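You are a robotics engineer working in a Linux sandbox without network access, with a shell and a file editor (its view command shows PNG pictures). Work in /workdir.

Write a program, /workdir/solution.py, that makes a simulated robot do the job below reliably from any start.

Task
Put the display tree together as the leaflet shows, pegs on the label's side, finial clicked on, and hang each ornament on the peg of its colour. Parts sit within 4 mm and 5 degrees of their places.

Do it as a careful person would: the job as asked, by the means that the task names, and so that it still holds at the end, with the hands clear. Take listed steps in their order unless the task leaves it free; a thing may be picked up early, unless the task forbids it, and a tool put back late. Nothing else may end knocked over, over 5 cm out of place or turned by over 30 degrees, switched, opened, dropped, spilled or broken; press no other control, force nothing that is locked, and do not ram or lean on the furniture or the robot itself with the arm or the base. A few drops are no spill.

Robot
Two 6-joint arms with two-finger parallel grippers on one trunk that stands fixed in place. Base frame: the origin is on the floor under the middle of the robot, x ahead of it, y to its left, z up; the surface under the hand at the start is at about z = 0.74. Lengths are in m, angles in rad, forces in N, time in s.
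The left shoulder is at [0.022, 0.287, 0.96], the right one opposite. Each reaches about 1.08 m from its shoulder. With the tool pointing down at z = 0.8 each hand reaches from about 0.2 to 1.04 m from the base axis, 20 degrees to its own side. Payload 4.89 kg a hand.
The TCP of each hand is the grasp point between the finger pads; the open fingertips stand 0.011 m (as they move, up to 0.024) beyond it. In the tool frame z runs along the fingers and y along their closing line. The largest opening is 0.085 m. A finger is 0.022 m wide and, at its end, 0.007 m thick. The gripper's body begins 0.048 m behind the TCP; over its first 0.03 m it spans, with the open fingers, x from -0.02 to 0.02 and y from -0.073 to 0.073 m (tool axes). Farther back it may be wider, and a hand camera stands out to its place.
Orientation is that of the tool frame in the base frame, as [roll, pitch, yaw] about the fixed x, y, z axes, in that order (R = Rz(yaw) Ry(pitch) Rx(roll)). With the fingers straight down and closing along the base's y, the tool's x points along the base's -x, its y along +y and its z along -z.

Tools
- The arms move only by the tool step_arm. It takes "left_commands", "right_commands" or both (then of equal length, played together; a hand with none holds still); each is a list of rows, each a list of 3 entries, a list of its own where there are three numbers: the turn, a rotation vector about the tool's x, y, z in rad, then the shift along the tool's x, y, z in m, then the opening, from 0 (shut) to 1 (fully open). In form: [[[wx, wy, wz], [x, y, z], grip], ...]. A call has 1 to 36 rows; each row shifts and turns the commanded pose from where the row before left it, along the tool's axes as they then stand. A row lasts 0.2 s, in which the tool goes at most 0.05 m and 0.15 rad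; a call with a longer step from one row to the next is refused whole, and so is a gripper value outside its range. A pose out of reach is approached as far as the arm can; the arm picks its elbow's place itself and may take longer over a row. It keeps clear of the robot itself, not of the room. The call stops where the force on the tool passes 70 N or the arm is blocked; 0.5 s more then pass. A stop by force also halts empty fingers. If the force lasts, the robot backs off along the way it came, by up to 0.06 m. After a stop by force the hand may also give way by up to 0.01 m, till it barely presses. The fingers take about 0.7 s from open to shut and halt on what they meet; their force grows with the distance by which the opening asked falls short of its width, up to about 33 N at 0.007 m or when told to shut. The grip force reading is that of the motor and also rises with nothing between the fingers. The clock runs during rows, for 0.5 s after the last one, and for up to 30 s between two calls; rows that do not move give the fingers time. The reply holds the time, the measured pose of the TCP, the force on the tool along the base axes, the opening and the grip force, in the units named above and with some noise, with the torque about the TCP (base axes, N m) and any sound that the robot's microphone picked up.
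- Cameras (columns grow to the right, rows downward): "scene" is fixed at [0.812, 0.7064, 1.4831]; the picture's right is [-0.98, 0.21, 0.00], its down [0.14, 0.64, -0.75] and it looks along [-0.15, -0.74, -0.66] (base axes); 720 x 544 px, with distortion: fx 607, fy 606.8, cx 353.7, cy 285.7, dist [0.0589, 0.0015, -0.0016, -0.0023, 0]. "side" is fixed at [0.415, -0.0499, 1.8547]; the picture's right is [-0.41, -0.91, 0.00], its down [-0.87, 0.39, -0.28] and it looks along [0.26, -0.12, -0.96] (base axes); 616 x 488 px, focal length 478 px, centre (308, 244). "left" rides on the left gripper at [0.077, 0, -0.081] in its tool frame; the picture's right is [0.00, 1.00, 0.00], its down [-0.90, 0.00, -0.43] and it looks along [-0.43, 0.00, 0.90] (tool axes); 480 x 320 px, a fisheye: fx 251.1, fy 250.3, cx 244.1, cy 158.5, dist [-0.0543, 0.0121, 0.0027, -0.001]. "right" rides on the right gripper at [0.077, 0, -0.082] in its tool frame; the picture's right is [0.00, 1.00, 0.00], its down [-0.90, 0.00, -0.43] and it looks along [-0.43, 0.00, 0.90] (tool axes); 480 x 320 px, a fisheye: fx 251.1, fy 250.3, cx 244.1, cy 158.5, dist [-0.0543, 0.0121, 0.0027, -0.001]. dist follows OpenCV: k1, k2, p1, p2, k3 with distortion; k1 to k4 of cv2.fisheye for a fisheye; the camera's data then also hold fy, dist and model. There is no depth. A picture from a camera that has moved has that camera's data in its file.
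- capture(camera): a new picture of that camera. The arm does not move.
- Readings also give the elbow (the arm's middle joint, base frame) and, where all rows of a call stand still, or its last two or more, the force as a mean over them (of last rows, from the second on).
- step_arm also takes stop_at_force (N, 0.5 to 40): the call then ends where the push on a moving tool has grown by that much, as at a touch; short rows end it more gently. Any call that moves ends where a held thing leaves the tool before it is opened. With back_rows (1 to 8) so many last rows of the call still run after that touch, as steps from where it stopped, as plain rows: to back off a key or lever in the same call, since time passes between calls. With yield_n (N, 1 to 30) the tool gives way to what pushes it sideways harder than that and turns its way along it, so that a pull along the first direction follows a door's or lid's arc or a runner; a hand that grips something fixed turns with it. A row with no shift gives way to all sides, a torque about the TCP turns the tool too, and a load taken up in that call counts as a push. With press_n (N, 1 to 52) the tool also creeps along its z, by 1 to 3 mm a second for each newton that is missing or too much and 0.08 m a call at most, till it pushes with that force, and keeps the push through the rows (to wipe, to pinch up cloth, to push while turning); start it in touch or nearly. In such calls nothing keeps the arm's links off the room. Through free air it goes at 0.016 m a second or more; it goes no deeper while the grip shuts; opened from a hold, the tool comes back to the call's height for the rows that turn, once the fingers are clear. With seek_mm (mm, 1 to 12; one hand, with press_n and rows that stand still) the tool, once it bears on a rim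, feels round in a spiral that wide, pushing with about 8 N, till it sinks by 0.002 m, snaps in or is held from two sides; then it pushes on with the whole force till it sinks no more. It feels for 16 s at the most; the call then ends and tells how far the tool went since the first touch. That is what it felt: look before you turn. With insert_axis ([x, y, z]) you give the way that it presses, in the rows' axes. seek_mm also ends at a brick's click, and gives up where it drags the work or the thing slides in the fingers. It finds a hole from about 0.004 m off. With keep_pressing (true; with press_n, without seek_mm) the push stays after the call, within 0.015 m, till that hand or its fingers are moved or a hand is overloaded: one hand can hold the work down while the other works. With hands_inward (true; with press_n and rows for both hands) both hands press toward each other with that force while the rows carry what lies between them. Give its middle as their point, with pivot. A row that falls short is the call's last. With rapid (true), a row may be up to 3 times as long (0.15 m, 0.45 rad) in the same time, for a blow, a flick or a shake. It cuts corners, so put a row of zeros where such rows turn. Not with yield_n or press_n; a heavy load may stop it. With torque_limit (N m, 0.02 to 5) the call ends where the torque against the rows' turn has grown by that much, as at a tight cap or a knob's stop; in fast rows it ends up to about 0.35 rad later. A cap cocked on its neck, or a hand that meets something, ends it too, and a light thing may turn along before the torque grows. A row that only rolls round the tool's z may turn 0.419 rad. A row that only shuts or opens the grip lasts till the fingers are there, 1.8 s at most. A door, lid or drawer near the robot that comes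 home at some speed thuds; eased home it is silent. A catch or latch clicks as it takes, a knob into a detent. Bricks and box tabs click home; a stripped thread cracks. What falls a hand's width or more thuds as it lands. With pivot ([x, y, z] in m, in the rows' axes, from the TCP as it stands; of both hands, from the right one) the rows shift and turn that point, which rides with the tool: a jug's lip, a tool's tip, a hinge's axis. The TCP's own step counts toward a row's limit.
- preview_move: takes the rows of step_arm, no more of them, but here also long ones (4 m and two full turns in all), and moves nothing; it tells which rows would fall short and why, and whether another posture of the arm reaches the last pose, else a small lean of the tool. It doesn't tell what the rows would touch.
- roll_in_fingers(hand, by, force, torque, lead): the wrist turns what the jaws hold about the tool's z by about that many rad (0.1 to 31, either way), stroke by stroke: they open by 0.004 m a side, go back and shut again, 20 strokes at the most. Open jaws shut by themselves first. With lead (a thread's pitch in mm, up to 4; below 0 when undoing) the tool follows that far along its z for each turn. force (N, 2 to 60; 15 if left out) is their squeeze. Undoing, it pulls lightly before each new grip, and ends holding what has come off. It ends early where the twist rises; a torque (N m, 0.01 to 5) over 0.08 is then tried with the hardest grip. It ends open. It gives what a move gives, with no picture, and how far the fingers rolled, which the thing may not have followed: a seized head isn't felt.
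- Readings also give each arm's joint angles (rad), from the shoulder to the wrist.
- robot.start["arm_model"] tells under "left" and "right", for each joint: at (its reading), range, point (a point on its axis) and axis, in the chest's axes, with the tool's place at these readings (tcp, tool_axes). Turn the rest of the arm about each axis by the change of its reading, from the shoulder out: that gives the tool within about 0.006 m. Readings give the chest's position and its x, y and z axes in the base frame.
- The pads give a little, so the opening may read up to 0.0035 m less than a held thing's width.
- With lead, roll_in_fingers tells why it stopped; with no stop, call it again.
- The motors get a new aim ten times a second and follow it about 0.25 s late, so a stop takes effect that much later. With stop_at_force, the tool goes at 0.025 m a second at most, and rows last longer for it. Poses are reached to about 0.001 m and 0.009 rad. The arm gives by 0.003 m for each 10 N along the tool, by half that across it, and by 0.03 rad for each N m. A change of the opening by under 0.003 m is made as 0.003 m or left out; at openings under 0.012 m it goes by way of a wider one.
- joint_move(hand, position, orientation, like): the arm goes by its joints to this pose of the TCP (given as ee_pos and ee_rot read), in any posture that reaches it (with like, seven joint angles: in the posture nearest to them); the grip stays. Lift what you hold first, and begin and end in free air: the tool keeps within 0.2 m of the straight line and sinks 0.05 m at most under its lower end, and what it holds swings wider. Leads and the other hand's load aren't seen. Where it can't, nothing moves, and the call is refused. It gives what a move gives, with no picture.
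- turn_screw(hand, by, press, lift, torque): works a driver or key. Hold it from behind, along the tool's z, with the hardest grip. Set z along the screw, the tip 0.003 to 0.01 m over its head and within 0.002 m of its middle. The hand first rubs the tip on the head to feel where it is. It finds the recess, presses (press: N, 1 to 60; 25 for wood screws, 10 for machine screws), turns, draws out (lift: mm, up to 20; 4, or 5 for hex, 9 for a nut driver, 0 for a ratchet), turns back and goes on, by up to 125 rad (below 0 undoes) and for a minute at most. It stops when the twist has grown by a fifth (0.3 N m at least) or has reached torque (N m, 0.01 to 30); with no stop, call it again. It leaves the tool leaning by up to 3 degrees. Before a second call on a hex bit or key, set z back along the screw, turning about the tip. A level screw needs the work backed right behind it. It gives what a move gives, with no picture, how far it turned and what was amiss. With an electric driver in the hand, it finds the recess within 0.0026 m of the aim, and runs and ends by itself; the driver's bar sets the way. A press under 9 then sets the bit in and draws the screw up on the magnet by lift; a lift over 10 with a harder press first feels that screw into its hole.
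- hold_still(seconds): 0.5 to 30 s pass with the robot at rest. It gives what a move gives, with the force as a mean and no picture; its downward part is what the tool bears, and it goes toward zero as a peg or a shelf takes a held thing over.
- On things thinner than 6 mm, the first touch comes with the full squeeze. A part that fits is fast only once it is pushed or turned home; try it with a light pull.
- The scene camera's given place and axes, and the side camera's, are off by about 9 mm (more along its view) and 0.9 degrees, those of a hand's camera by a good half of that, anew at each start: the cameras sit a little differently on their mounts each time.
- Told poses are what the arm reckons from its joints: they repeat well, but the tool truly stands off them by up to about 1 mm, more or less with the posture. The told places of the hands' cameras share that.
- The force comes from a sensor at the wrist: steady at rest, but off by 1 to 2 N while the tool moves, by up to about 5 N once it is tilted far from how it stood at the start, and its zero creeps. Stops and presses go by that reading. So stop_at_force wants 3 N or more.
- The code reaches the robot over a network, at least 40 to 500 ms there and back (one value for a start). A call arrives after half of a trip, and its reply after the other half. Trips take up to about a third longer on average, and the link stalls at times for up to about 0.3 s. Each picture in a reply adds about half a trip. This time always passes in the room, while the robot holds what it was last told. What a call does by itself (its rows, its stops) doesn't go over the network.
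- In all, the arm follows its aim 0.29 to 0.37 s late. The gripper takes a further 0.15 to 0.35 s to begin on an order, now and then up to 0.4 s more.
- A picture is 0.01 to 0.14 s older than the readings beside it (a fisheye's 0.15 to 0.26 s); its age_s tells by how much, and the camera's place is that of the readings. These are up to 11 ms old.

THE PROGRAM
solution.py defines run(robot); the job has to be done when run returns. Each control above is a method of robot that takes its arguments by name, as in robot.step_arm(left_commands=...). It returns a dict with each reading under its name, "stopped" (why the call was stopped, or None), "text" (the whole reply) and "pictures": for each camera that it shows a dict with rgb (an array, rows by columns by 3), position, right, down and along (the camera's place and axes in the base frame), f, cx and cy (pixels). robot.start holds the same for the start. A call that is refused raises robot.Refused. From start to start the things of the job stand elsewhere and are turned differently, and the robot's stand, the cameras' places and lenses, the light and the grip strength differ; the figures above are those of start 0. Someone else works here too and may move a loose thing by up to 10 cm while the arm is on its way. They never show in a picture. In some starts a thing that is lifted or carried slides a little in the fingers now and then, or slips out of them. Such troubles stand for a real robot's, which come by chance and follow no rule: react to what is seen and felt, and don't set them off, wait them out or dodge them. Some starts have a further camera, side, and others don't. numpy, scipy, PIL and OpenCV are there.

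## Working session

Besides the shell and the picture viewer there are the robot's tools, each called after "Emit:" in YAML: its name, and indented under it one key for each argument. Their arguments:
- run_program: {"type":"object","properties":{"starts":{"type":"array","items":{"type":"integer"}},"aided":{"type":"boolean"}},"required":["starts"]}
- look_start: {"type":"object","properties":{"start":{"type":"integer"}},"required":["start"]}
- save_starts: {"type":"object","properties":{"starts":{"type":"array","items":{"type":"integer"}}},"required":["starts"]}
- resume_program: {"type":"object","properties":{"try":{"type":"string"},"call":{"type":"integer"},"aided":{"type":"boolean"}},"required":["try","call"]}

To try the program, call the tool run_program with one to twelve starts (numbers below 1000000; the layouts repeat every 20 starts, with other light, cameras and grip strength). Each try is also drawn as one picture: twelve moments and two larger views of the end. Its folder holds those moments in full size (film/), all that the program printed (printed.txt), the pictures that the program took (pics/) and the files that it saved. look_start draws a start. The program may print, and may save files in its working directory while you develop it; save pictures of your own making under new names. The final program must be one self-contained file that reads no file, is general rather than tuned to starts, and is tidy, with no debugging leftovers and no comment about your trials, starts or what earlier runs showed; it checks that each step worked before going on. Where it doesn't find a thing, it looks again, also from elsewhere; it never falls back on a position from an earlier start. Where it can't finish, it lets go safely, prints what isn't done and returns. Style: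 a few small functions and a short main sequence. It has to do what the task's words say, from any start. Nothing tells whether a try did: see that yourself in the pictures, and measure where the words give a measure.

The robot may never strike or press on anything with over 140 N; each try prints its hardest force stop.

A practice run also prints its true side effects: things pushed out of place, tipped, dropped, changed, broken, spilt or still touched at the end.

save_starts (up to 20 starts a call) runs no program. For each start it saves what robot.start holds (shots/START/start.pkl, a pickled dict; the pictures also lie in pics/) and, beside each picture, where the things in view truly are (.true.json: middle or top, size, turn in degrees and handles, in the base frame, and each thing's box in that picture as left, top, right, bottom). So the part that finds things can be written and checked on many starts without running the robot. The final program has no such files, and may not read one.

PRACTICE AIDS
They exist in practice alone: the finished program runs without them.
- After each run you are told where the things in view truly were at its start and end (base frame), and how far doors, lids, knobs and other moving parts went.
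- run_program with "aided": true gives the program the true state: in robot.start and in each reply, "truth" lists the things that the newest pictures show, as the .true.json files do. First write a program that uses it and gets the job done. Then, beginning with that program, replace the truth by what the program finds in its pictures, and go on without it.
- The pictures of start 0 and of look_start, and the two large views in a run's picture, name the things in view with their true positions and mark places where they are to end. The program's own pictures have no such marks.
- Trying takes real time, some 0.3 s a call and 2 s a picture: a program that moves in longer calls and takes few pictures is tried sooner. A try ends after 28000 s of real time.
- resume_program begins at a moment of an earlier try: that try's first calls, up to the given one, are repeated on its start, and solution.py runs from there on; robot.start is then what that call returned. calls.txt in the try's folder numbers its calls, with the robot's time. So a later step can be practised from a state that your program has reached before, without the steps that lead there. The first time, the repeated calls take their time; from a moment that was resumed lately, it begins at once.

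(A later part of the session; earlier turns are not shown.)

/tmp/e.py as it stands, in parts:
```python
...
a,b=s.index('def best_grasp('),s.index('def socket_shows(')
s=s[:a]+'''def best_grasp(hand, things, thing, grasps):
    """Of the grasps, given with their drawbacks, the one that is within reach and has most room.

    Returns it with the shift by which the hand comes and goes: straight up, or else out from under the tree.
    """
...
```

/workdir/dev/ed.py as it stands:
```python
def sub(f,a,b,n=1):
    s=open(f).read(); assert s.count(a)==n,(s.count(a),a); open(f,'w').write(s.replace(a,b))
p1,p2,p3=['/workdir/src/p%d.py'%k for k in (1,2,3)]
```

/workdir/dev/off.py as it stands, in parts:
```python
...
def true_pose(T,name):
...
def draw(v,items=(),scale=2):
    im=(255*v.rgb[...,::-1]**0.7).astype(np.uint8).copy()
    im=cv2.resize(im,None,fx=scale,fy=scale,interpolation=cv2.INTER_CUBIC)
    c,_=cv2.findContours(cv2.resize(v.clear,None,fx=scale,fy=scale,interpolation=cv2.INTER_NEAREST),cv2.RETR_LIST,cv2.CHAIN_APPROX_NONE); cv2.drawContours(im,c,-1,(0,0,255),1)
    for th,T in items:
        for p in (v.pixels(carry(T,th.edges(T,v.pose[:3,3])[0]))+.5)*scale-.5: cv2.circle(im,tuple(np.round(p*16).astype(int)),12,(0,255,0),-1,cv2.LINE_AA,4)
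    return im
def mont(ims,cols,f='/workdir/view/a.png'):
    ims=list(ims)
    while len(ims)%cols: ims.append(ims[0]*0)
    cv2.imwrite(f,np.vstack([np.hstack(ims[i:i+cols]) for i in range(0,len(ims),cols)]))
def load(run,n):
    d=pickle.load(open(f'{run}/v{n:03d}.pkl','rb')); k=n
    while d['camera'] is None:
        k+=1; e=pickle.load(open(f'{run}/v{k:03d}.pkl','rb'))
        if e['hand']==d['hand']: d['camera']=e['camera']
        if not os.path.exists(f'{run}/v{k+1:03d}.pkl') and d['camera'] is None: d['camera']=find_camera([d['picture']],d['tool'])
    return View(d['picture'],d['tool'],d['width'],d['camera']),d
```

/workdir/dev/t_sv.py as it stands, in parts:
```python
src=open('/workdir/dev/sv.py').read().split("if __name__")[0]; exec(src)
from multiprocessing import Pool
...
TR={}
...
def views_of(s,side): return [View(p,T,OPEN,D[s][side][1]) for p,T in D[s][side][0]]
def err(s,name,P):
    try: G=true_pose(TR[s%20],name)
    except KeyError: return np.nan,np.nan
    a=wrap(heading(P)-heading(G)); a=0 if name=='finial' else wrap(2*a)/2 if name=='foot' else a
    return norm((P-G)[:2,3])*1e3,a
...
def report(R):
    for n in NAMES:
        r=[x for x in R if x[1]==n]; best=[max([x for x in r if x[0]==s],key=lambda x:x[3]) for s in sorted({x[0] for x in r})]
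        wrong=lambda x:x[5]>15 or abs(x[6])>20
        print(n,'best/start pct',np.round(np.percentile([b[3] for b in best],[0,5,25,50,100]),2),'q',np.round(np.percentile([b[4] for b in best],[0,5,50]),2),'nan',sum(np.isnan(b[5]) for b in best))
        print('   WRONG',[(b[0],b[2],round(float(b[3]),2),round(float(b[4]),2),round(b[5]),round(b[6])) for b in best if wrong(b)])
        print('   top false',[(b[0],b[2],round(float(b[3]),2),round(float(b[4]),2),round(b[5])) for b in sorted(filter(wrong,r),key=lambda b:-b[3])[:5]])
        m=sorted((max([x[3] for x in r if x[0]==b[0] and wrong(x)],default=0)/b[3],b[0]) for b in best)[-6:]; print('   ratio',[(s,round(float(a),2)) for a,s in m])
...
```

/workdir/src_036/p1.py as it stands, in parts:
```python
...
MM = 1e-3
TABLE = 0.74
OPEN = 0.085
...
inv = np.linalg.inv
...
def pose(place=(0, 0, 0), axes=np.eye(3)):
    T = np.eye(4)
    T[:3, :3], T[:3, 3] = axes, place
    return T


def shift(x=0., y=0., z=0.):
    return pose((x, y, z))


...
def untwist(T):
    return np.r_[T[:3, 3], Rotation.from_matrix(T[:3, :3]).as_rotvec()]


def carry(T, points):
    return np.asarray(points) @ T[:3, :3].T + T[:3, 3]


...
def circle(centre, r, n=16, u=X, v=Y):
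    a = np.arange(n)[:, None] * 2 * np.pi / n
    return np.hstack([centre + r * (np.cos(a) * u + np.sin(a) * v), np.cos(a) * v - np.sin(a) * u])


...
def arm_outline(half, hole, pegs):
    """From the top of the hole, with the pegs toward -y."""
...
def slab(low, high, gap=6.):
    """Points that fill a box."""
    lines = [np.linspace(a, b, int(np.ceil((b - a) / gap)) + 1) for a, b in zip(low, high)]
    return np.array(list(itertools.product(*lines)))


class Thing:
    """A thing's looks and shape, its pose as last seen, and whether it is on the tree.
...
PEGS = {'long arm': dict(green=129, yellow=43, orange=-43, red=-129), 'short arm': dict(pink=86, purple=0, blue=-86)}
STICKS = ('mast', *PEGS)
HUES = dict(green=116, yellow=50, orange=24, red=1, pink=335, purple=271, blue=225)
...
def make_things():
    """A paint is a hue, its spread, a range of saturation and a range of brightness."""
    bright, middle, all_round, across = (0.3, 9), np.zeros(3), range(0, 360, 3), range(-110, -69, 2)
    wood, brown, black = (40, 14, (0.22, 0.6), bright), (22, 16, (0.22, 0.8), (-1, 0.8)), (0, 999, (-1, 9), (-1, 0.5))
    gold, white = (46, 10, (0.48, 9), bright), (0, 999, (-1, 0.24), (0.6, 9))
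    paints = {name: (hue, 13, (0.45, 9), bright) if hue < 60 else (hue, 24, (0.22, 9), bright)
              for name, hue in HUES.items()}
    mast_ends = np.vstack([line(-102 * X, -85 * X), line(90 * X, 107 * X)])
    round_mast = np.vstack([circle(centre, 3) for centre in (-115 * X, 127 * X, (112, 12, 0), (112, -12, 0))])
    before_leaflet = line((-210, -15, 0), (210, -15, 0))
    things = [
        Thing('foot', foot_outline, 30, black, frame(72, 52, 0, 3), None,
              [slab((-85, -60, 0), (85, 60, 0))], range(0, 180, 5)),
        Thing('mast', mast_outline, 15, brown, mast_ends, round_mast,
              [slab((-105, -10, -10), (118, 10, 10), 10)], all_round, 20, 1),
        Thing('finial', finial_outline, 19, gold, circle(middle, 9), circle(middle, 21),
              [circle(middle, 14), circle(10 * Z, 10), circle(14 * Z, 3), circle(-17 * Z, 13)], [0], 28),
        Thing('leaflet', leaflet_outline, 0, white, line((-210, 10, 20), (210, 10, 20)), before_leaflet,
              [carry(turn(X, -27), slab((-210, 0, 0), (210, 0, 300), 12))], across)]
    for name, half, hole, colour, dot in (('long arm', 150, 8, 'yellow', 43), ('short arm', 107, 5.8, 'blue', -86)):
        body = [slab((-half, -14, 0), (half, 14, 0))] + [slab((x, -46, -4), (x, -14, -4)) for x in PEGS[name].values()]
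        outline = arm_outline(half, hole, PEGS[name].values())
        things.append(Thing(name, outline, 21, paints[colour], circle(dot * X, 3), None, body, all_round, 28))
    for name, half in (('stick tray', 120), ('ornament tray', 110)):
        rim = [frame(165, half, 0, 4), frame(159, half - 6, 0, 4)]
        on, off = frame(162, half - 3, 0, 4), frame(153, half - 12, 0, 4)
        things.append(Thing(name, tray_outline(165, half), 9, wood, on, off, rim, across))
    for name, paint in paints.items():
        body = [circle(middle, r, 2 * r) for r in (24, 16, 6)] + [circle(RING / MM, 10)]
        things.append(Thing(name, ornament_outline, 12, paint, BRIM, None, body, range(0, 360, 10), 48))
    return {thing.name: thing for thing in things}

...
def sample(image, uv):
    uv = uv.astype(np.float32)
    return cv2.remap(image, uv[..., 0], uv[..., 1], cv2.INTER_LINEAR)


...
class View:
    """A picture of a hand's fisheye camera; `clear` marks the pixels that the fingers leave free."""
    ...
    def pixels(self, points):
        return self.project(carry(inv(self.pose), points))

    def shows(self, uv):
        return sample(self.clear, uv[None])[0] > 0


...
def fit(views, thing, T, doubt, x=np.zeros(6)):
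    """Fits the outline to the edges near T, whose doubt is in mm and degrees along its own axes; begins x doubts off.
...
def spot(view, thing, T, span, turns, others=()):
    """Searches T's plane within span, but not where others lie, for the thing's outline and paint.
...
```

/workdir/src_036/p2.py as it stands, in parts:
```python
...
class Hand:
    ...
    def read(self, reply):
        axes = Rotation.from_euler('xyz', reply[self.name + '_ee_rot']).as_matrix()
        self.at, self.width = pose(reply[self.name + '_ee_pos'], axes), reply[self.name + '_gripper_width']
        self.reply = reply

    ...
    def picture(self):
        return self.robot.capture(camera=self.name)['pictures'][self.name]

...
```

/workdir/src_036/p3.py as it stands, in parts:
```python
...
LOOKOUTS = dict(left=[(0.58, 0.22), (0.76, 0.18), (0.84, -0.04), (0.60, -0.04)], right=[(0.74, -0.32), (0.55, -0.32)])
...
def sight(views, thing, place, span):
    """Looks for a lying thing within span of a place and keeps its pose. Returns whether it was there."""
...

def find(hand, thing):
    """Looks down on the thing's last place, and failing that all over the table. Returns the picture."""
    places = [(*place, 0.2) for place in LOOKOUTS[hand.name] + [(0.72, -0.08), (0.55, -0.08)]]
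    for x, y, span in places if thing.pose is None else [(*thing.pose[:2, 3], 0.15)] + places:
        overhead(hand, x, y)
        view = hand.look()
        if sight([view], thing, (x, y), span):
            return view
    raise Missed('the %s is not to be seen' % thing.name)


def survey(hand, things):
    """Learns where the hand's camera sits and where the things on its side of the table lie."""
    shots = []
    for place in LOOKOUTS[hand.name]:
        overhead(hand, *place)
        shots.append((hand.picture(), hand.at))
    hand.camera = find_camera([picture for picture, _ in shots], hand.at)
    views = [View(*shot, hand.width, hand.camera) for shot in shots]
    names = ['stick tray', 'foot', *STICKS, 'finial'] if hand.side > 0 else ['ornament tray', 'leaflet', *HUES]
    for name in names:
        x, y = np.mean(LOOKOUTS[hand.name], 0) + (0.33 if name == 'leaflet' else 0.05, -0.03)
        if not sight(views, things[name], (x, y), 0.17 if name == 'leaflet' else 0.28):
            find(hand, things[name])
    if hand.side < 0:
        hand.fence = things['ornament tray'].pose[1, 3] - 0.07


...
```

```bash
cd /workdir && cat > dev/t_lf.py <<'E'
import pickle,numpy as np
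R=[x for x in pickle.load(open('/tmp/R.pkl','rb')) if x[1]=='leaflet']
for L in range(20):
    o=[]
    for s in sorted({x[0] for x in R if x[0]%20==L}):
        b=max([x for x in R if x[0]==s],key=lambda x:x[3]); P=b[-1]
        o.append('%d:[%d %d %d] s%.2f q%.2f'%(s,P[0,3]*1e3,P[1,3]*1e3,np.degrees(np.arctan2(P[1,0],P[0,0])),b[3],b[4]))
    print(L,' | '.join(o))
E
python3 dev/t_lf.py
```

```text
0 20:[975 -264 -82] s0.19 q0.61 | 40:[986 -354 -82] s0.24 q0.81 | 100:[987 -353 -83] s0.22 q0.98 | 120:[987 -354 -82] s0.26 q0.86
1 21:[941 -318 -99] s0.25 q0.82 | 41:[938 -323 -99] s0.17 q1.00 | 61:[943 -320 -99] s0.30 q0.96 | 101:[942 -326 -99] s0.25 q1.00 | 121:[943 -326 -99] s0.27 q1.00
2 22:[963 -343 -85] s0.19 q1.00 | 42:[958 -342 -85] s0.24 q0.99 | 62:[960 -346 -85] s0.19 q0.99 | 102:[962 -347 -85] s0.28 q0.91 | 122:[965 -342 -85] s0.21 q0.83
3 43:[1030 -274 -93] s0.17 q0.92 | 63:[1027 -323 -93] s0.23 q0.94 | 103:[1013 -363 -93] s0.18 q0.78 | 123:[1023 -324 -93] s0.27 q0.82
4 24:[1047 -395 -93] s0.18 q0.99 | 44:[1041 -396 -92] s0.17 q0.99 | 64:[1050 -394 -92] s0.17 q0.98 | 104:[1050 -393 -93] s0.20 q0.99 | 124:[1046 -393 -92] s0.19 q0.96
5 25:[1021 -402 -79] s0.17 q0.96 | 105:[1019 -405 -79] s0.17 q0.96 | 125:[1028 -401 -80] s0.20 q0.96
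6 26:[1047 -338 -83] s0.33 q0.83 | 66:[1040 -362 -84] s0.22 q0.84 | 106:[1047 -339 -83] s0.21 q0.97 | 126:[1041 -297 -83] s0.16 q0.82
7 27:[889 -409 -80] s0.27 q0.98 | 47:[893 -406 -80] s0.21 q0.98 | 67:[894 -409 -80] s0.23 q0.93 | 107:[895 -409 -80] s0.19 q0.98
8 28:[962 -356 -88] s0.23 q0.91 | 48:[917 -255 -76] s0.10 q0.16 | 68:[962 -353 -89] s0.27 q1.00 | 108:[968 -347 -89] s0.19 q1.00
9 29:[888 -440 -86] s0.26 q0.82 | 69:[884 -436 -86] s0.24 q0.91 | 109:[885 -434 -86] s0.27 q0.93
10 30:[989 -412 -101] s0.27 q0.98 | 50:[993 -411 -101] s0.27 q0.95 | 110:[987 -412 -101] s0.15 q0.98
11 31:[942 -338 -92] s0.19 q1.00 | 71:[948 -339 -92] s0.26 q0.88 | 111:[945 -340 -92] s0.30 q0.84
12 32:[866 -353 -84] s0.24 q0.96 | 52:[866 -353 -85] s0.23 q0.96 | 112:[871 -352 -85] s0.24 q0.78
13 33:[983 -375 -108] s0.29 q0.97 | 53:[982 -376 -108] s0.26 q0.97 | 113:[983 -381 -108] s0.33 q0.97
14 34:[920 -270 -104] s0.14 q0.96 | 54:[925 -269 -104] s0.19 q0.89 | 114:[932 -261 -103] s0.17 q0.86
15 35:[960 -344 -88] s0.14 q1.00 | 115:[966 -338 -88] s0.24 q0.84
16 36:[1102 -316 -96] s0.24 q1.00 | 56:[1097 -319 -96] s0.22 q1.00 | 116:[1105 -275 -96] s0.16 q0.79
17 37:[905 -314 -104] s0.26 q1.00 | 117:[913 -318 -104] s0.29 q0.99
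18 38:[1034 -370 -87] s0.24 q0.99 | 58:[1029 -371 -87] s0.26 q0.98 | 118:[810 -397 -89] s0.25 q0.56
19 39:[1012 -386 -96] s0.19 q0.92 | 59:[1013 -382 -96] s0.15 q1.00 | 119:[1008 -385 -96] s0.12 q0.99
```

```bash
cd /workdir && cp /tmp/R.pkl /tmp/R0.pkl; time python3 dev/t_sv.py foot mast "long arm" "short arm" finial; python3 - <<'E'
import pickle,numpy as np,cv2
D=pickle.load(open('/workdir/dev/surveys.pkl','rb'))
ims=[D[s]['right'][0][0][0]['rgb'][...,::-1] for s in (48,119,34,35,110,59,116,126,20,118,43,103)]
cv2.imwrite('/workdir/view/a.png',np.vstack([np.hstack(ims[i:i+4]) for i in (0,4,8)]))
E
```

```text
foot best/start pct [0.3  0.31 0.32 0.33 0.38] q [0.46 0.49 0.67] nan 0
   WRONG []
   top false [(20, 0, 0.14, 0.28, 456), (102, 0, 0.13, 0.33, 310), (62, 0, 0.12, 0.29, 378), (107, 0, 0.11, 0.3, 375), (124, 0, 0.1, 0.25, 391)]
   ratio [(25, 0.31), (59, 0.31), (39, 0.32), (62, 0.33), (102, 0.4), (20, 0.44)]
mast best/start pct [0.16 0.19 0.22 0.23 0.27] q [0.39 0.63 0.69] nan 0
   WRONG []
   top false [(104, 0, 0.2, 0.46, 150), (44, 0, 0.17, 0.4, 150), (64, 0, 0.17, 0.35, 149), (48, 2, 0.16, 0.39, 5), (26, 0, 0.12, 0.4, 8)]
   ratio [(36, 0.38), (26, 0.62), (44, 0.7), (64, 0.71), (104, 0.85), (48, 0.96)]
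long arm best/start pct [0.22 0.3  0.34 0.38 0.46] q [0.58 0.72 0.87] nan 0
   WRONG [(106, 2, 0.22, 0.58, 87, 0)]
   top false [(106, 2, 0.22, 0.58, 87), (112, 2, 0.18, 0.2, 548), (22, 2, 0.16, 0.17, 463), (106, 3, 0.16, 0.54, 88), (32, 2, 0.15, 0.24, 542)]
   ratio [(102, 0.4), (62, 0.43), (32, 0.47), (22, 0.49), (112, 0.54), (106, 1.0)]
short arm best/start pct [0.31 0.31 0.33 0.35 0.47] q [0.71 0.76 0.89] nan 0
   WRONG []
   top false [(121, 1, 0.2, 0.31, 177), (54, 1, 0.19, 0.3, 177), (43, 1, 0.19, 0.29, 173), (68, 2, 0.19, 0.29, 170), (117, 1, 0.19, 0.28, 175)]
   ratio [(122, 0.53), (43, 0.55), (68, 0.55), (30, 0.55), (121, 0.56), (54, 0.58)]
finial best/start pct [0.45 0.53 0.61 0.67 0.74] q [0.57 0.67 0.85] nan 0
   WRONG []
   top false [(106, 1, 0.44, 0.42, 17), (32, 1, 0.44, 0.49, 16), (102, 2, 0.26, 0.24, 117), (22, 2, 0.21, 0.18, 119), (122, 2, 0.2, 0.35, 362)]
   ratio [(62, 0.34), (122, 0.37), (22, 0.39), (102, 0.45), (32, 0.85), (106, 0.97)]
real	4m22.082s
user	8m18.493s
sys	0m4.801s
```

View /workdir/view/a.png

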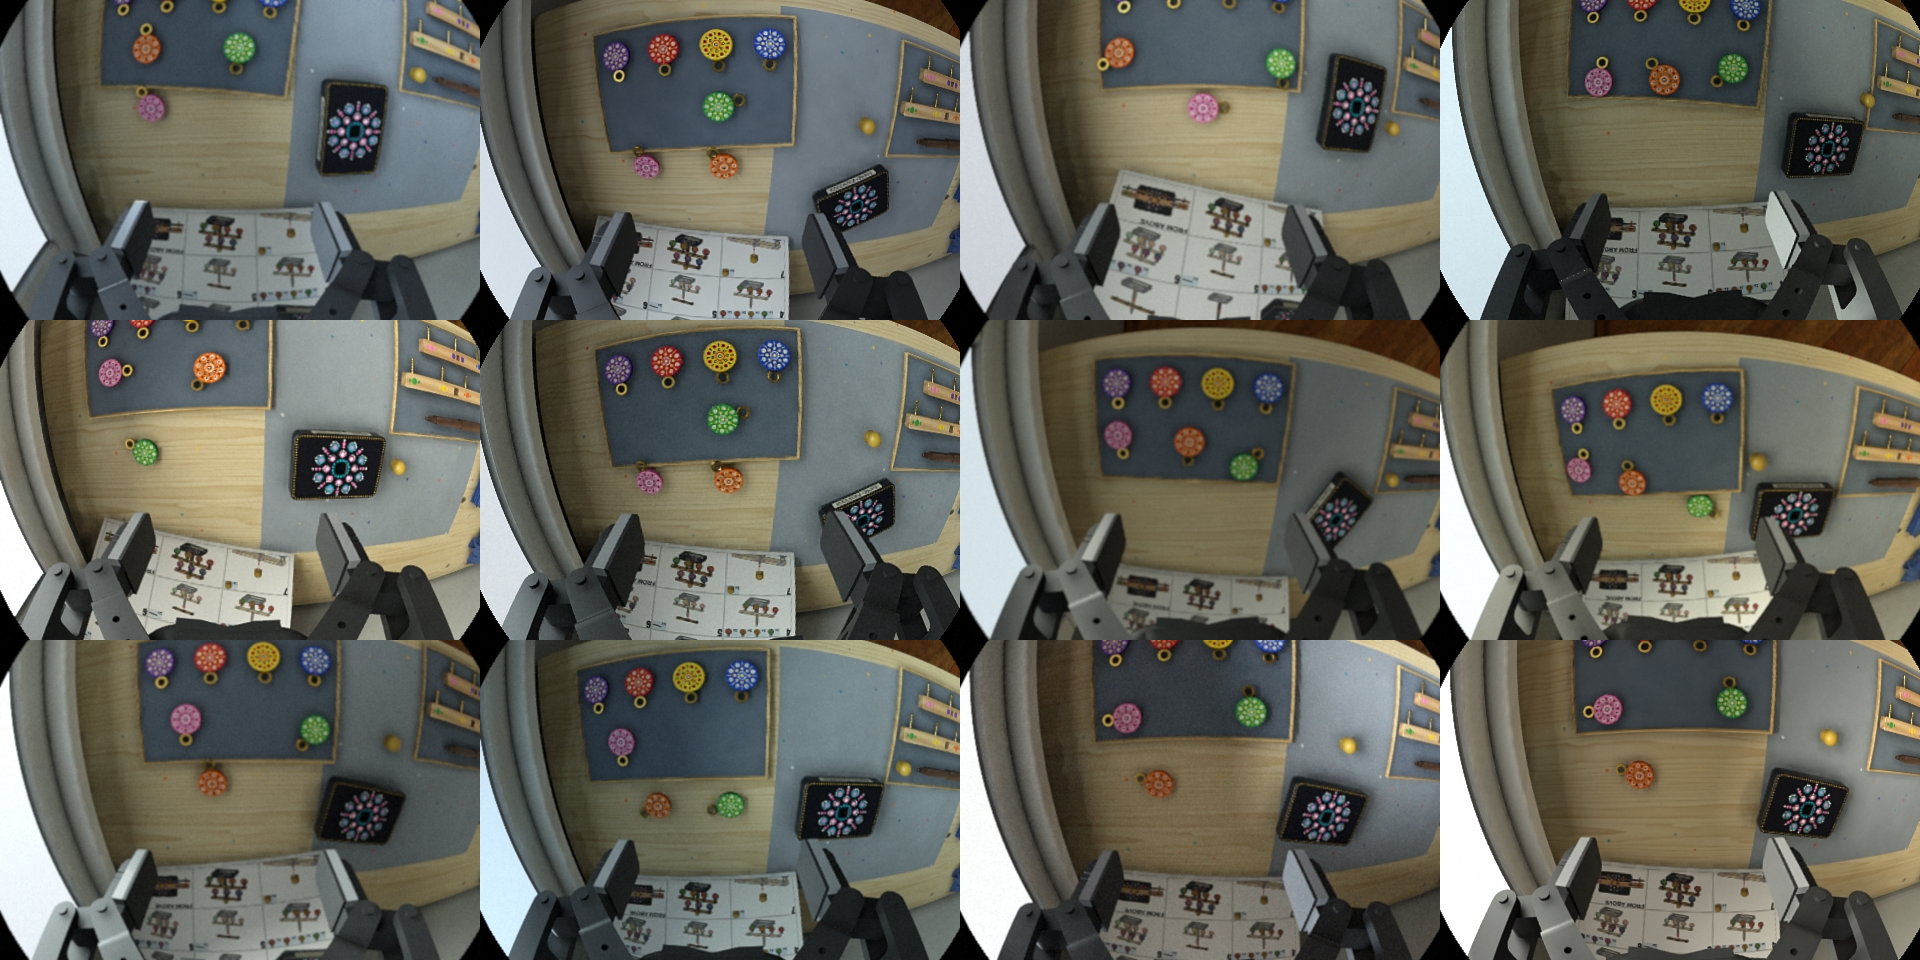

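```bash
cd /workdir && cat > dev/t_wb.py <<'E'
exec(open('/workdir/dev/t_sv.py').read().split("if __name__")[0])
def patch(v,T,pts):
    uv=v.pixels(carry(T,pts)); ok=v.shows(uv); return sample(v.rgb,uv[None])[0][ok]
rows=[]
for s in sorted(D):
    V=views_of(s,'right'); v=V[0]; T=true_pose(TR[s%20],'ornament tray')
    tool=D[s]['right'][0][0][1]
    pts=np.vstack([slab((11,44,-23),(11,49,5),1)*[1,k,1] for k in (1,-1)])*MM
    fing=np.median(np.vstack([sample(w.rgb,w.pixels(carry(t[1],pts))[None])[0] for w,t in zip(V,D[s]['right'][0])]),0)
    low=np.median(np.vstack([w.rgb[255:316,60:420][(w.clear[255:316,60:420]==0)] for w in V]),0)
    wood=np.median(patch(v,T,slab((-100,130,-9),(100,160,-9),4)*MM),0)
    floor=np.median(np.vstack([patch(w,T,slab((-140,-90,-4),(140,90,-4),6)*MM) for w in V]),0)
    gw=np.vstack([w.rgb[w.clear>0] for w in V]); 
    rows.append([np.log(c[[0,2]]/c[1]) for c in (wood,floor,fing,low,gw.mean(0),np.median(gw,0))])
rows=np.array(rows); np.set_printoptions(precision=3,suppress=True)
print('mean',rows.mean(0).tolist()); print('sd',rows.std(0))
for k,n in enumerate('wood floor fing low grayworld median'.split()): print(n,'wood resid',(rows[:,0]-rows[:,k]).std(0),'floor resid',(rows[:,1]-rows[:,k]).std(0))
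E
python3 dev/t_wb.py
```

```text
Traceback (most recent call last):
  File "/workdir/dev/t_wb.py", line 1, in <module>
    exec(open('/workdir/dev/t_sv.py').read().split("if __name__")[0])
    ~~~~^^^^^^^^^^^^^^^^^^^^^^^^^^^^^^^^^^^^^^^^^^^^^^^^^^^^^^^^^^^^^
  File "<string>", line 1
    src=open('/workdir/dev/sv.py').read().split("
                                                ^
SyntaxError: unterminated string literal (detected at line 1)
```

```bash
cd /workdir && sed -i 's/split("if __name__")/split("\\nif __name__")/' dev/t_wb.py && python3 dev/t_wb.py
```

```text
mean [[0.10211029648780823, -0.28921300172805786], [-0.1102081835269928, 0.04913676530122757], [-0.03725326806306839, -0.007871932350099087], [-0.023405971005558968, -0.0603925883769989], [0.042020782828330994, -0.1316882073879242], [0.0250700656324625, -0.13501830399036407]]
sd [[0.039 0.046]
 [0.041 0.036]
 [0.029 0.034]
 [0.04  0.054]
 [0.032 0.034]
 [0.037 0.055]]
wood wood resid [0. 0.] floor resid [0.045 0.034]
floor wood resid [0.045 0.034] floor resid [0. 0.]
fing wood resid [0.034 0.04 ] floor resid [0.028 0.032]
low wood resid [0.037 0.047] floor resid [0.031 0.048]
grayworld wood resid [0.034 0.031] floor resid [0.029 0.028]
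median wood resid [0.036 0.042] floor resid [0.034 0.052]
```

```bash
cd /workdir && cat > dev/t_lf2.py <<'E'
exec(open('/workdir/dev/t_sv.py').read().split("\nif __name__")[0])
R=[x for x in pickle.load(open('/tmp/R0.pkl','rb')) if x[1]=='leaflet']
REF={}
for L in range(20):
    b=[max([x for x in R if x[0]==s],key=lambda x:x[3]) for s in {x[0] for x in R if x[0]%20==L}]; REF[L]=max(b,key=lambda x:x[4]+x[3])[-1]
    if 'leaflet' in TR[L]: REF[L]=true_pose(TR[L],'leaflet')
def job(a):
    s,sat,br=a; t=make_things()['leaflet']; t.paint=(0,999,(-1,sat),(br,9)); x,y=TR[s%20]['ornament tray']['centre'][:2]; o=[]
    for v in views_of(s,'right'):
        P,sc=spot(v,t,shift(x+.33,y,TABLE),.12,t.turns); P,q=fit([v],t,P,(3,3,2,.5,.5,4)); o.append((sc,q,P))
    sc,q,P=max(o,key=lambda k:k[0]); d=untwist(inv(REF[s%20])@P)
    return s,sc,q,d[0]*1e3,d[1]*1e3,np.degrees(d[5])
if __name__=='__main__':
  for sat,br in ((.24,.6),(.2,.6),(.2,.45),(.17,.45),(.17,.3),(.14,.45)):
    r=np.array(Pool(2).map(job,[(s,sat,br) for s in sorted(D)]))
    print(sat,br,'score',np.round(np.percentile(r[:,1],[0,5,50]),2),'q',np.round(np.percentile(r[:,2],[0,5,50]),2),'bad',[tuple(np.round(k,2).tolist()) for k in r if abs(k[4])>15 or abs(k[5])>4],'slid',sorted(np.abs(r[:,3]).round().tolist())[-6:])
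E
time python3 dev/t_lf2.py
```

```text
0.24 0.6 score [0.07 0.14 0.22] q [0.54 0.8  0.98] bad [] slid [32.0, 39.0, 43.0, 45.0, 61.0, 114.0]
0.2 0.6 score [0.13 0.15 0.22] q [0.54 0.82 0.98] bad [] slid [22.0, 43.0, 53.0, 61.0, 68.0, 114.0]
0.2 0.45 score [0.14 0.15 0.23] q [0.54 0.81 0.98] bad [] slid [19.0, 25.0, 68.0, 76.0, 78.0, 114.0]
0.17 0.45 score [0.06 0.13 0.22] q [0.54 0.78 0.97] bad [] slid [73.0, 76.0, 78.0, 78.0, 88.0, 114.0]
0.17 0.3 score [0.06 0.15 0.23] q [0.54 0.81 0.98] bad [] slid [41.0, 73.0, 76.0, 78.0, 78.0, 114.0]
0.14 0.45 score [0.03 0.1  0.2 ] q [0.21 0.6  0.96] bad [(106.0, 0.08, 0.47, -36.02, 16.56, -11.93), (110.0, 0.12, 0.54, -10.16, -2.11, -6.37), (123.0, 0.03, 0.21, -93.79, -50.0, 22.26)] slid [88.0, 90.0, 94.0, 97.0, 114.0, 114.0]
real	0m52.611s
user	1m36.861s
sys	0m3.377s
```

```bash
cd /workdir && python3 - <<'E'
exec(open('/workdir/dev/t_sv.py').read().split("\nif __name__")[0])
R=pickle.load(open('/tmp/R.pkl','rb')); th=make_things(); ims=[]
for s,n in ((106,'long arm'),(48,'mast'),(104,'mast')):
    V=views_of(s,'left')
    for x in R:
        if x[0]==s and x[1]==n: print(x[:3],np.round(x[3:7],2)); ims.append(draw(V[x[2]],[(th[n],x[-1])],1))
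mont(ims,4)
E
```

```text
(106, 'long arm', 0) [ 0.14  0.55 87.85  0.1 ]
(106, 'long arm', 1) [ 1.3000e-01  3.6000e-01  1.0762e+02 -1.7993e+02]
(106, 'long arm', 2) [ 0.22  0.58 86.93  0.19]
(106, 'long arm', 3) [ 0.16  0.54 88.23  0.19]
(48, 'mast', 0) [ 0.16  0.67  0.31 -0.39]
(48, 'mast', 1) [0.16 0.74 0.56 0.19]
(48, 'mast', 2) [1.6000e-01 3.9000e-01 4.5900e+00 1.7808e+02]
(48, 'mast', 3) [ 0.12  0.71  4.01 -0.22]
(104, 'mast', 0) [   0.2     0.46  149.63 -178.54]
(104, 'mast', 1) [ 0.24  0.71  4.44 -0.3 ]
(104, 'mast', 2) [ 0.21  0.79  2.95 -0.36]
(104, 'mast', 3) [ 0.17  0.71  4.07 -0.53]
```

View /workdir/view/a.png

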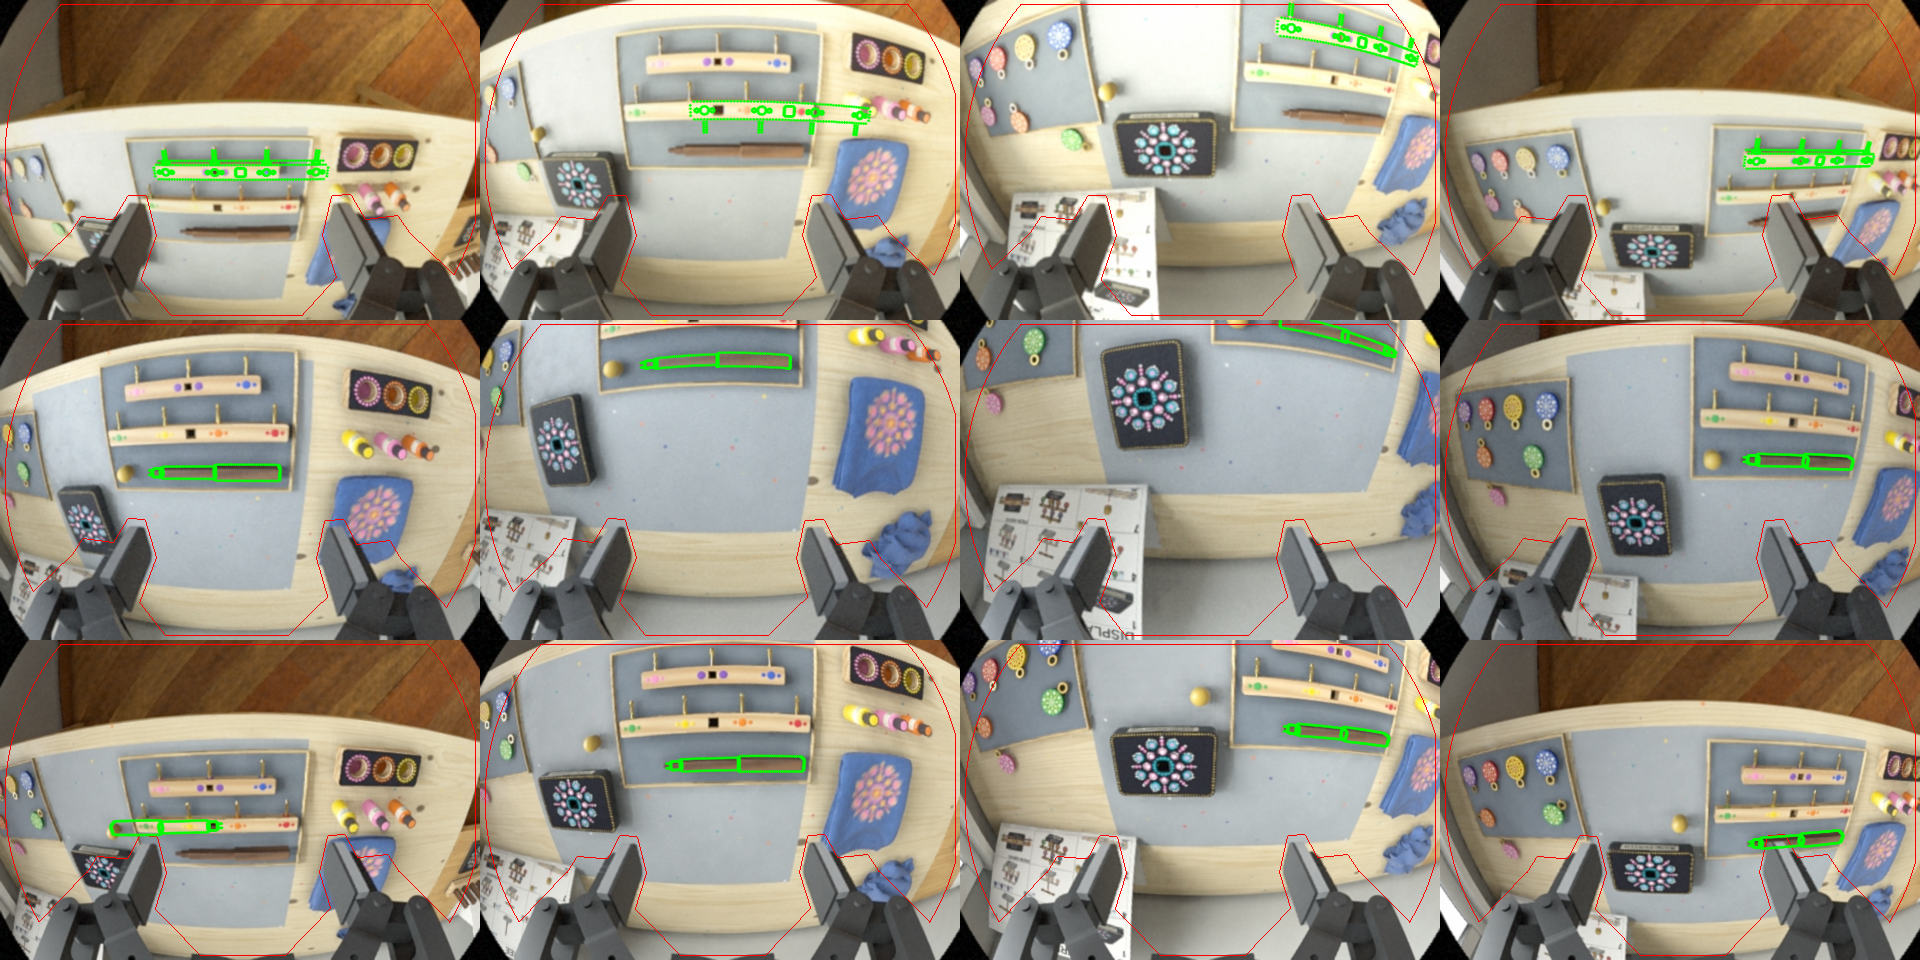

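```bash
cd /workdir && grep -n "long arm" runs/032_start106/log.txt | cut -c1-200 | head -14; cat > dev/t_la.py <<'E'
exec(open('/workdir/dev/t_sv.py').read().split("\nif __name__")[0])
def job(a):
    s,c=a; th=make_things(); t=th['long arm']; t.paint=th[c].paint; t.patches=[(circle(PEGS['long arm'][c]*X,3)[:,:3]*MM,1/16)]; out=[]
    x,y=np.mean(LOOKOUTS['left'],0)+(0.05,-0.03)
    for k,v in enumerate(views_of(s,'left')):
        P,sc=spot(v,t,shift(x,y,TABLE+t.rest),0.28,t.turns); P,q=fit([v],t,P,(3,3,2,.5,.5,4)); out.append((s,'long arm',k,sc,q,*err(s,'long arm',P),P))
    return out
NAMES=['long arm']
for c in ('green','red'):
    print(c); report(sum(Pool(2).map(job,[(s,c) for s in sorted(D)]),[]))
E
time python3 dev/t_la.py
```

```text
51:      spot v3 long arm [707.5 217.5 761.0|-90.0 0.0 0.0] s 0.13
52:      spot v4 long arm [775.0 287.5 761.0|93.0 0.0 0.0] s 0.11
53:      spot v5 long arm [780.0 175.0 761.0|90.0 0.0 0.0] s 0.23
54:      spot v6 long arm [705.0 132.5 761.0|90.0 0.0 0.0] s 0.16
55:      fit v5 long arm [780.0 174.9 761.2|90.2 0.2 -0.1] moved (-0.1 0.0 0.2|-0.1 0.2 0.2) q 0.72 
164:== mount_arm long arm
178:      spot v27 long arm [780.0 177.4 761.0|-90.0 0.0 0.0] s 0.24
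179:      fit v27 long arm [780.3 173.6 760.0|-89.8 -0.0 0.1] moved (3.8 0.3 -1.0|0.1 -0.0 0.2) q 0.71 TRUE [0.766, 0.175, 0.753] yaw -90.0 tilt 0 z [0.745, 0.761]
183:      fit v28 long arm [781.2 174.7 759.9|-90.0 -0.1 0.1] moved (-1.0 0.9 -0.0|0.0 -0.1 -0.2) q 0.85 TRUE [0.766, 0.175, 0.753] yaw -90.0 tilt 0 z [0.745, 0.761]
185:      fit v29 long arm [781.2 174.8 759.9|-89.9 0.1 0.1] moved (-0.1 0.0 -0.1|0.0 0.2 0.1) q 0.86 TRUE [0.766, 0.175, 0.753] yaw -90.0 tilt 0 z [0.745, 0.761]
192:      fit v30 long arm [778.1 -79.5 1004.9|-1.6 0.5 0.1] moved (0.3 -0.0 0.2|0.0 0.2 -0.0) q 0.55 TRUE [0.777, -0.095, 0.998] yaw -2.0 tilt 0 z [0.99, 1.007]
193:      fit v30 long arm [778.1 -79.6 1005.3|-1.9 0.6 0.1] moved (0.3 -0.1 0.6|0.0 0.2 -0.3) q 0.66 TRUE [0.777, -0.095, 0.998] yaw -2.0 tilt 0 z [0.99, 1.007]
200:      fit v31 long arm [776.0 -77.6 868.0|-1.8 0.3 1.4] moved (0.3 1.0 -0.6|1.2 -0.2 -0.3) q 0.57 TRUE [0.776, -0.093, 0.861] yaw -2.0 tilt 0 z [0.853, 0.869]
218:      fit v35 long arm [775.8 -76.2 868.2|-1.4 0.0 1.3] moved (-0.2 1.4 0.2|-0.0 -0.2 0.5) q 0.68 TRUE [0.776, -0.093, 0.861] yaw -2.0 tilt 0 z [0.853, 0.869]
green
long arm best/start pct [0.24 0.29 0.34 0.38 0.46] q [0.63 0.72 0.87] nan 0
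   WRONG []
   top false [(34, 2, 0.1, 0.3, 315), (71, 2, 0.09, 0.17, 436), (114, 2, 0.09, 0.22, 444), (54, 2, 0.09, 0.31, 309), (112, 1, 0.09, 0.31, 347)]
   ratio [(32, 0.26), (69, 0.26), (112, 0.27), (109, 0.27), (114, 0.27), (29, 0.34)]
red
long arm best/start pct [0.28 0.3  0.34 0.38 0.46] q [0.63 0.72 0.87] nan 0
   WRONG []
   top false [(114, 2, 0.09, 0.18, 538), (34, 2, 0.09, 0.17, 535), (54, 2, 0.09, 0.16, 534), (50, 2, 0.09, 0.19, 177), (121, 2, 0.08, 0.13, 585)]
   ratio [(54, 0.23), (21, 0.24), (34, 0.25), (114, 0.27), (69, 0.27), (109, 0.27)]
real	1m58.403s
user	3m45.563s
sys	0m3.050s
```

```bash
cd /workdir && python3 - <<'E'
exec(open('dev/ed.py').read())
sub(p1,"(('long arm', 150, 8, 'yellow', 43), ('short arm', 107, 5.8, 'blue', -86))","(('long arm', 150, 8, 'red'), ('short arm', 107, 5.8, 'blue'))")
sub(p1,"for name, half, hole, colour, dot in","for name, half, hole, colour in")
sub(p1,"""        outline = arm_outline(half, hole, PEGS[name].values())
        things.append(Thing(name, outline, 21, paints[colour], circle(dot * X, 3), None, body, all_round, 28))
""","""        outline, dot = arm_outline(half, hole, PEGS[name].values()), circle(PEGS[name][colour] * X, 3)
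        things.append(Thing(name, outline, 21, paints[colour], dot, None, body, all_round, 28))
""")
sub(p1,"(0, 999, (-1, 0.24), (0.6, 9))","(0, 999, (-1, 0.2), (0.45, 9))")
sub(p3,'''def find(hand, thing):
    """Looks down on the thing's last place, and failing that all over the table. Returns the picture."""
    places = [(*place, 0.2) for place in LOOKOUTS[hand.name] + [(0.72, -0.08), (0.55, -0.08)]]
    for x, y, span in places if thing.pose is None else [(*thing.pose[:2, 3], 0.15)] + places:
''','''def find(hand, thing, likely=None):
    """Looks down on the thing's likely or last place, and failing that all over the table. Returns the picture."""
    places = [(*place, 0.2) for place in LOOKOUTS[hand.name] + [(0.72, -0.08), (0.55, -0.08)]]
    for x, y, span in [(*(thing.pose[:2, 3] if likely is None else likely), 0.15)] + places:
''')
sub(p3,'''    names = ['stick tray', 'foot', *STICKS, 'finial'] if hand.side > 0 else ['ornament tray', 'leaflet', *HUES]
    for name in names:
        x, y = np.mean(LOOKOUTS[hand.name], 0) + (0.33 if name == 'leaflet' else 0.05, -0.03)
        if not sight(views, things[name], (x, y), 0.17 if name == 'leaflet' else 0.28):
            find(hand, things[name])
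    if hand.side < 0:
        hand.fence = things['ornament tray'].pose[1, 3] - 0.07
''','''
    def locate(name, likely=np.mean(LOOKOUTS[hand.name], 0) + (0.05, -0.03), span=0.28):
        if not sight(views, things[name], likely, span):
            find(hand, things[name], likely)
        return things[name].pose[:2, 3]

    if hand.side > 0:
        places = [locate(name) for name in (*STICKS, 'foot', 'finial')]
        locate('stick tray', np.median(places[:3], 0), 0.1)
    else:
        x, y = [locate(name) for name in (*HUES, 'ornament tray')][-1]
        locate('leaflet', (x + 0.33, y), 0.12)
        hand.fence = y - 0.07
''')
sub(p3,'''    """Learns where the hand's camera sits and where the things on its side of the table lie."""
''','''    """Learns where the hand's camera sits and where the things on its side of the table lie.

    The stick tray is sought round the sticks, the leaflet beyond the ornament tray.
    """
''')
E
cat > dev/t_sv2.py <<'E'
# whole survey offline, optionally with changed light
exec(open('/workdir/dev/t_sv.py').read().split("\nif __name__")[0])
import io,contextlib
SEED=int(sys.argv[1]) if len(sys.argv)>1 else 0
def relight(p,rng,k):
    if not SEED: return p
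    p=dict(p); g,cast,blur,noise=k; im=(p['rgb']/255.)**2.2*g*cast**2.2
    im=cv2.GaussianBlur(np.clip(im,0,1)**(1/2.2),(0,0),blur)+rng.normal(0,noise,im.shape); p['rgb']=np.clip(im*255,0,255).astype(np.uint8); return p
class H: pass
def job(s):
    global overhead,find,find_camera
    th=make_things(); out=[]; rng=np.random.default_rng(s*100+SEED)
    for side in ('right','left'):
        k=(np.exp(rng.normal(0,.25)),np.exp(rng.normal(0,.035,3)),rng.uniform(.2,.8),rng.uniform(0,.012))
        h=H(); h.name,h.side,h.width=side,1 if side=='left' else -1,OPEN; it=iter(D[s][side][0])
        def overhead(hand,x,y):
            p,hand.at=next(it); hand.picture=lambda:relight(p,rng,k)
        def find(hand,t,likely): out.append('again:'+t.name); t.pose=true_pose(TR[s%20],t.name) if t.name!='leaflet' else pose()
        find_camera=lambda *a:D[s][side][1]
        survey(h,th)
    for n,t in th.items():
        e,a=err(s,n,t.pose)
        if n=='leaflet': e=abs(untwist(inv(true_pose(TR[s%20],n))@t.pose)[1])*1e3 if e==e and 'again:leaflet' not in out else 0
        if e>15 or abs(a)>25: out.append('%s %d mm %d deg'%(n,e,a))
    return s,out
print([r for r in Pool(2).map(job,sorted(D)) if r[1]])
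E
time python3 dev/t_sv2.py
```

```text
[]
real	5m2.934s
user	9m29.943s
sys	0m7.924s
```

```bash
cd /workdir && time python3 dev/t_sv2.py 1
```

```text
[(38, ['stick tray 39 mm 2 deg']), (41, ['stick tray 54 mm 0 deg']), (44, ['mast 150 mm 179 deg']), (48, ['mast 7 mm 178 deg']), (54, ['stick tray 53 mm 0 deg']), (104, ['mast 149 mm -178 deg']), (106, ['again:leaflet', 'leaflet 0 mm 84 deg']), (109, ['stick tray 39 mm -2 deg']), (115, ['stick tray 58 mm 0 deg']), (116, ['again:leaflet']), (117, ['again:stick tray']), (119, ['stick tray 62 mm 0 deg']), (124, ['ornament tray 54 mm -3 deg'])]
real	4m52.543s
user	9m14.867s
sys	0m7.247s
```

```bash
cd /workdir && time python3 dev/t_sv2.py 2
```

```text
[(37, ['again:stick tray']), (38, ['stick tray 39 mm 2 deg']), (44, ['again:stick tray']), (54, ['again:leaflet']), (106, ['finial 16 mm 0 deg']), (108, ['leaflet 23 mm -12 deg']), (116, ['again:leaflet']), (119, ['stick tray 55 mm 0 deg']), (122, ['stick tray 50 mm -1 deg']), (123, ['again:leaflet', 'leaflet 0 mm 94 deg'])]
real	4m49.012s
user	9m6.662s
sys	0m7.306s
```

```bash
cd /workdir && cat > dev/t_sv3.py <<'E'
exec(open('/workdir/dev/t_sv.py').read().split("\nif __name__")[0])
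def relit(s,seed):
    rng=np.random.default_rng(s*100+seed); out={}
    for side in ('right','left'):
        g,cast,blur,noise=(np.exp(rng.normal(0,.25)),np.exp(rng.normal(0,.035,3)),rng.uniform(.2,.8),rng.uniform(0,.012)); out[side]=[]
        for p,T in D[s][side][0]:
            p=dict(p); im=(p['rgb']/255.)**2.2*g*cast**2.2
            im=cv2.GaussianBlur(np.clip(im,0,1)**(1/2.2),(0,0),blur)+rng.normal(0,noise,im.shape)
            if seed: p['rgb']=np.clip(im*255,0,255).astype(np.uint8)
            out[side].append((p,T))
    return out
R0=[x for x in pickle.load(open('/tmp/R0.pkl','rb')) if x[1]=='leaflet']; REF={}
for L in range(20):
    b=[max([x for x in R0 if x[0]==s],key=lambda x:x[3]) for s in {x[0] for x in R0 if x[0]%20==L}]; REF[L]=max(b,key=lambda x:x[4]+x[3])[-1]
    if 'leaflet' in TR[L]: REF[L]=true_pose(TR[L],'leaflet')
def job(a):
    s,seed=a; S=relit(s,seed); side='left' if NAME in('stick tray','mast') else 'right'; V=[View(p,T,OPEN,D[s][side][1]) for p,T in S[side]]; res=[]
    for paint,cover in OPTS:
        t=make_things()[NAME]; t.paint,t.cover=paint,cover; o=[]
        (x,y),span={'leaflet':(np.add(TR[s%20]['ornament tray']['centre'][:2],(.33,0)),.12),'stick tray':(TR[s%20]['long peg arm']['centre'][:2],.1)}.get(NAME,(np.mean(LOOKOUTS[side],0)+(0.05,-0.03),.28))
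        for v in V:
            P,sc=spot(v,t,shift(x,y,TABLE+t.rest),span,t.turns); P,q=fit([v],t,P,(3,3,2,.5,.5,4))
            if NAME=='leaflet': d=untwist(inv(REF[s%20])@P); bad=abs(d[1])>.015 or abs(d[5])>.08
            else: e,an=err(s,NAME,P); bad=e>15 or abs(an)>20
            o.append((sc,q,bad))
        res.append(o)
    return res
def trial(name,opts,seeds=(0,1,2)):
    global NAME,OPTS; NAME,OPTS=name,opts; A=[(s,k) for k in seeds for s in sorted(D)]; r=np.array(Pool(2).map(job,A))
    for i,o in enumerate(opts):
        x=r[:,i]; n=np.arange(len(x)); a=x[n,x[...,0].argmax(1)]; b=x[n,(x[...,0]*x[...,1]).argmax(1)]
        print(name,o,'by score: wrong',int(a[:,2].sum()),'| by s*q: wrong',[(A[k],round(b[k,0],2).item(),round(b[k,1],2).item()) for k in np.nonzero(b[:,2])[0]],'true score pct',np.round(np.percentile(b[b[:,2]==0,0],[0,1,5,50]),2),'q',np.round(np.percentile(b[b[:,2]==0,1],[0,1,5,50]),2),flush=True)
exec(sys.argv[1])
E
time python3 dev/t_sv3.py "
W=[((40,14,(.22,.6),(.3,9)),.6),((40,30,(.12,9),(.3,9)),.6),((40,30,(.12,9),(.3,9)),.35),((40,45,(.06,9),(.3,9)),.5)]
trial('stick tray',W)
trial('leaflet',[((0,999,(-1,s),(.45,9)),c) for s,c in ((.2,.6),(.2,.3),(.2,.15),(.22,.2))])
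"
```

```text
stick tray ((40, 14, (0.22, 0.6), (0.3, 9)), 0.6) by score: wrong 12 | by s*q: wrong [((109, 1), 0.13, 0.4), ((117, 1), 0.07, 0.48), ((121, 1), 0.12, 0.47), ((37, 2), 0.08, 0.5), ((122, 2), 0.14, 0.3)] true score pct [0.06 0.08 0.15 0.27] q [0.61 0.62 0.68 0.84]
stick tray ((40, 30, (0.12, 9), (0.3, 9)), 0.6) by score: wrong 1 | by s*q: wrong [] true score pct [0.07 0.19 0.21 0.28] q [0.53 0.62 0.69 0.85]
stick tray ((40, 30, (0.12, 9), (0.3, 9)), 0.35) by score: wrong 1 | by s*q: wrong [] true score pct [0.13 0.2  0.23 0.28] q [0.53 0.58 0.65 0.85]
stick tray ((40, 45, (0.06, 9), (0.3, 9)), 0.5) by score: wrong 0 | by s*q: wrong [] true score pct [0.18 0.2  0.23 0.28] q [0.53 0.58 0.65 0.85]
leaflet ((0, 999, (-1, 0.2), (0.45, 9)), 0.6) by score: wrong 1 | by s*q: wrong [((43, 0), 0.14, 0.92)] true score pct [0.06 0.09 0.11 0.21] q [0.53 0.73 0.8  0.97]
leaflet ((0, 999, (-1, 0.2), (0.45, 9)), 0.3) by score: wrong 0 | by s*q: wrong [] true score pct [0.11 0.14 0.17 0.25] q [0.68 0.71 0.8  0.97]
leaflet ((0, 999, (-1, 0.2), (0.45, 9)), 0.15) by score: wrong 0 | by s*q: wrong [] true score pct [0.14 0.16 0.17 0.25] q [0.71 0.77 0.8  0.97]
leaflet ((0, 999, (-1, 0.22), (0.45, 9)), 0.2) by score: wrong 0 | by s*q: wrong [] true score pct [0.14 0.16 0.18 0.25] q [0.71 0.73 0.8  0.97]
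real	4m2.652s
user	7m36.732s
sys	0m18.304s
```

```bash
cd /workdir && time python3 dev/t_sv3.py "
trial('ornament tray',[((40,14,(.22,.6),(.3,9)),.6),((40,45,(.06,9),(.3,9)),.6)])
trial('stick tray',[((40,45,(.06,9),(.3,9)),.6)])
"
```

```text
ornament tray ((40, 14, (0.22, 0.6), (0.3, 9)), 0.6) by score: wrong 1 | by s*q: wrong [((124, 1), 0.09, 0.43)] true score pct [0.09 0.12 0.17 0.24] q [0.38 0.41 0.46 0.58]
ornament tray ((40, 45, (0.06, 9), (0.3, 9)), 0.6) by score: wrong 0 | by s*q: wrong [] true score pct [0.16 0.17 0.19 0.24] q [0.38 0.41 0.47 0.58]
stick tray ((40, 45, (0.06, 9), (0.3, 9)), 0.6) by score: wrong 0 | by s*q: wrong [] true score pct [0.15 0.19 0.21 0.28] q [0.53 0.62 0.69 0.85]
real	1m51.133s
user	3m29.836s
sys	0m8.312s
```

```bash
cd /workdir && time python3 dev/t_sv3.py "
trial('mast',[((22,16,(.22,.8),(-1,.8)),1),((20,16,(.18,.8),(-1,.7)),1)],(0,1))
"
```

```text
mast ((22, 16, (0.22, 0.8), (-1, 0.8)), 1) by score: wrong 3 | by s*q: wrong [] true score pct [0.13 0.15 0.18 0.22] q [0.54 0.61 0.62 0.7 ]
mast ((20, 16, (0.18, 0.8), (-1, 0.7)), 1) by score: wrong 1 | by s*q: wrong [((44, 1), 0.25, 0.37)] true score pct [0.12 0.15 0.16 0.21] q [0.53 0.58 0.62 0.69]
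real	5m24.172s
user	10m13.552s
sys	0m4.187s
```

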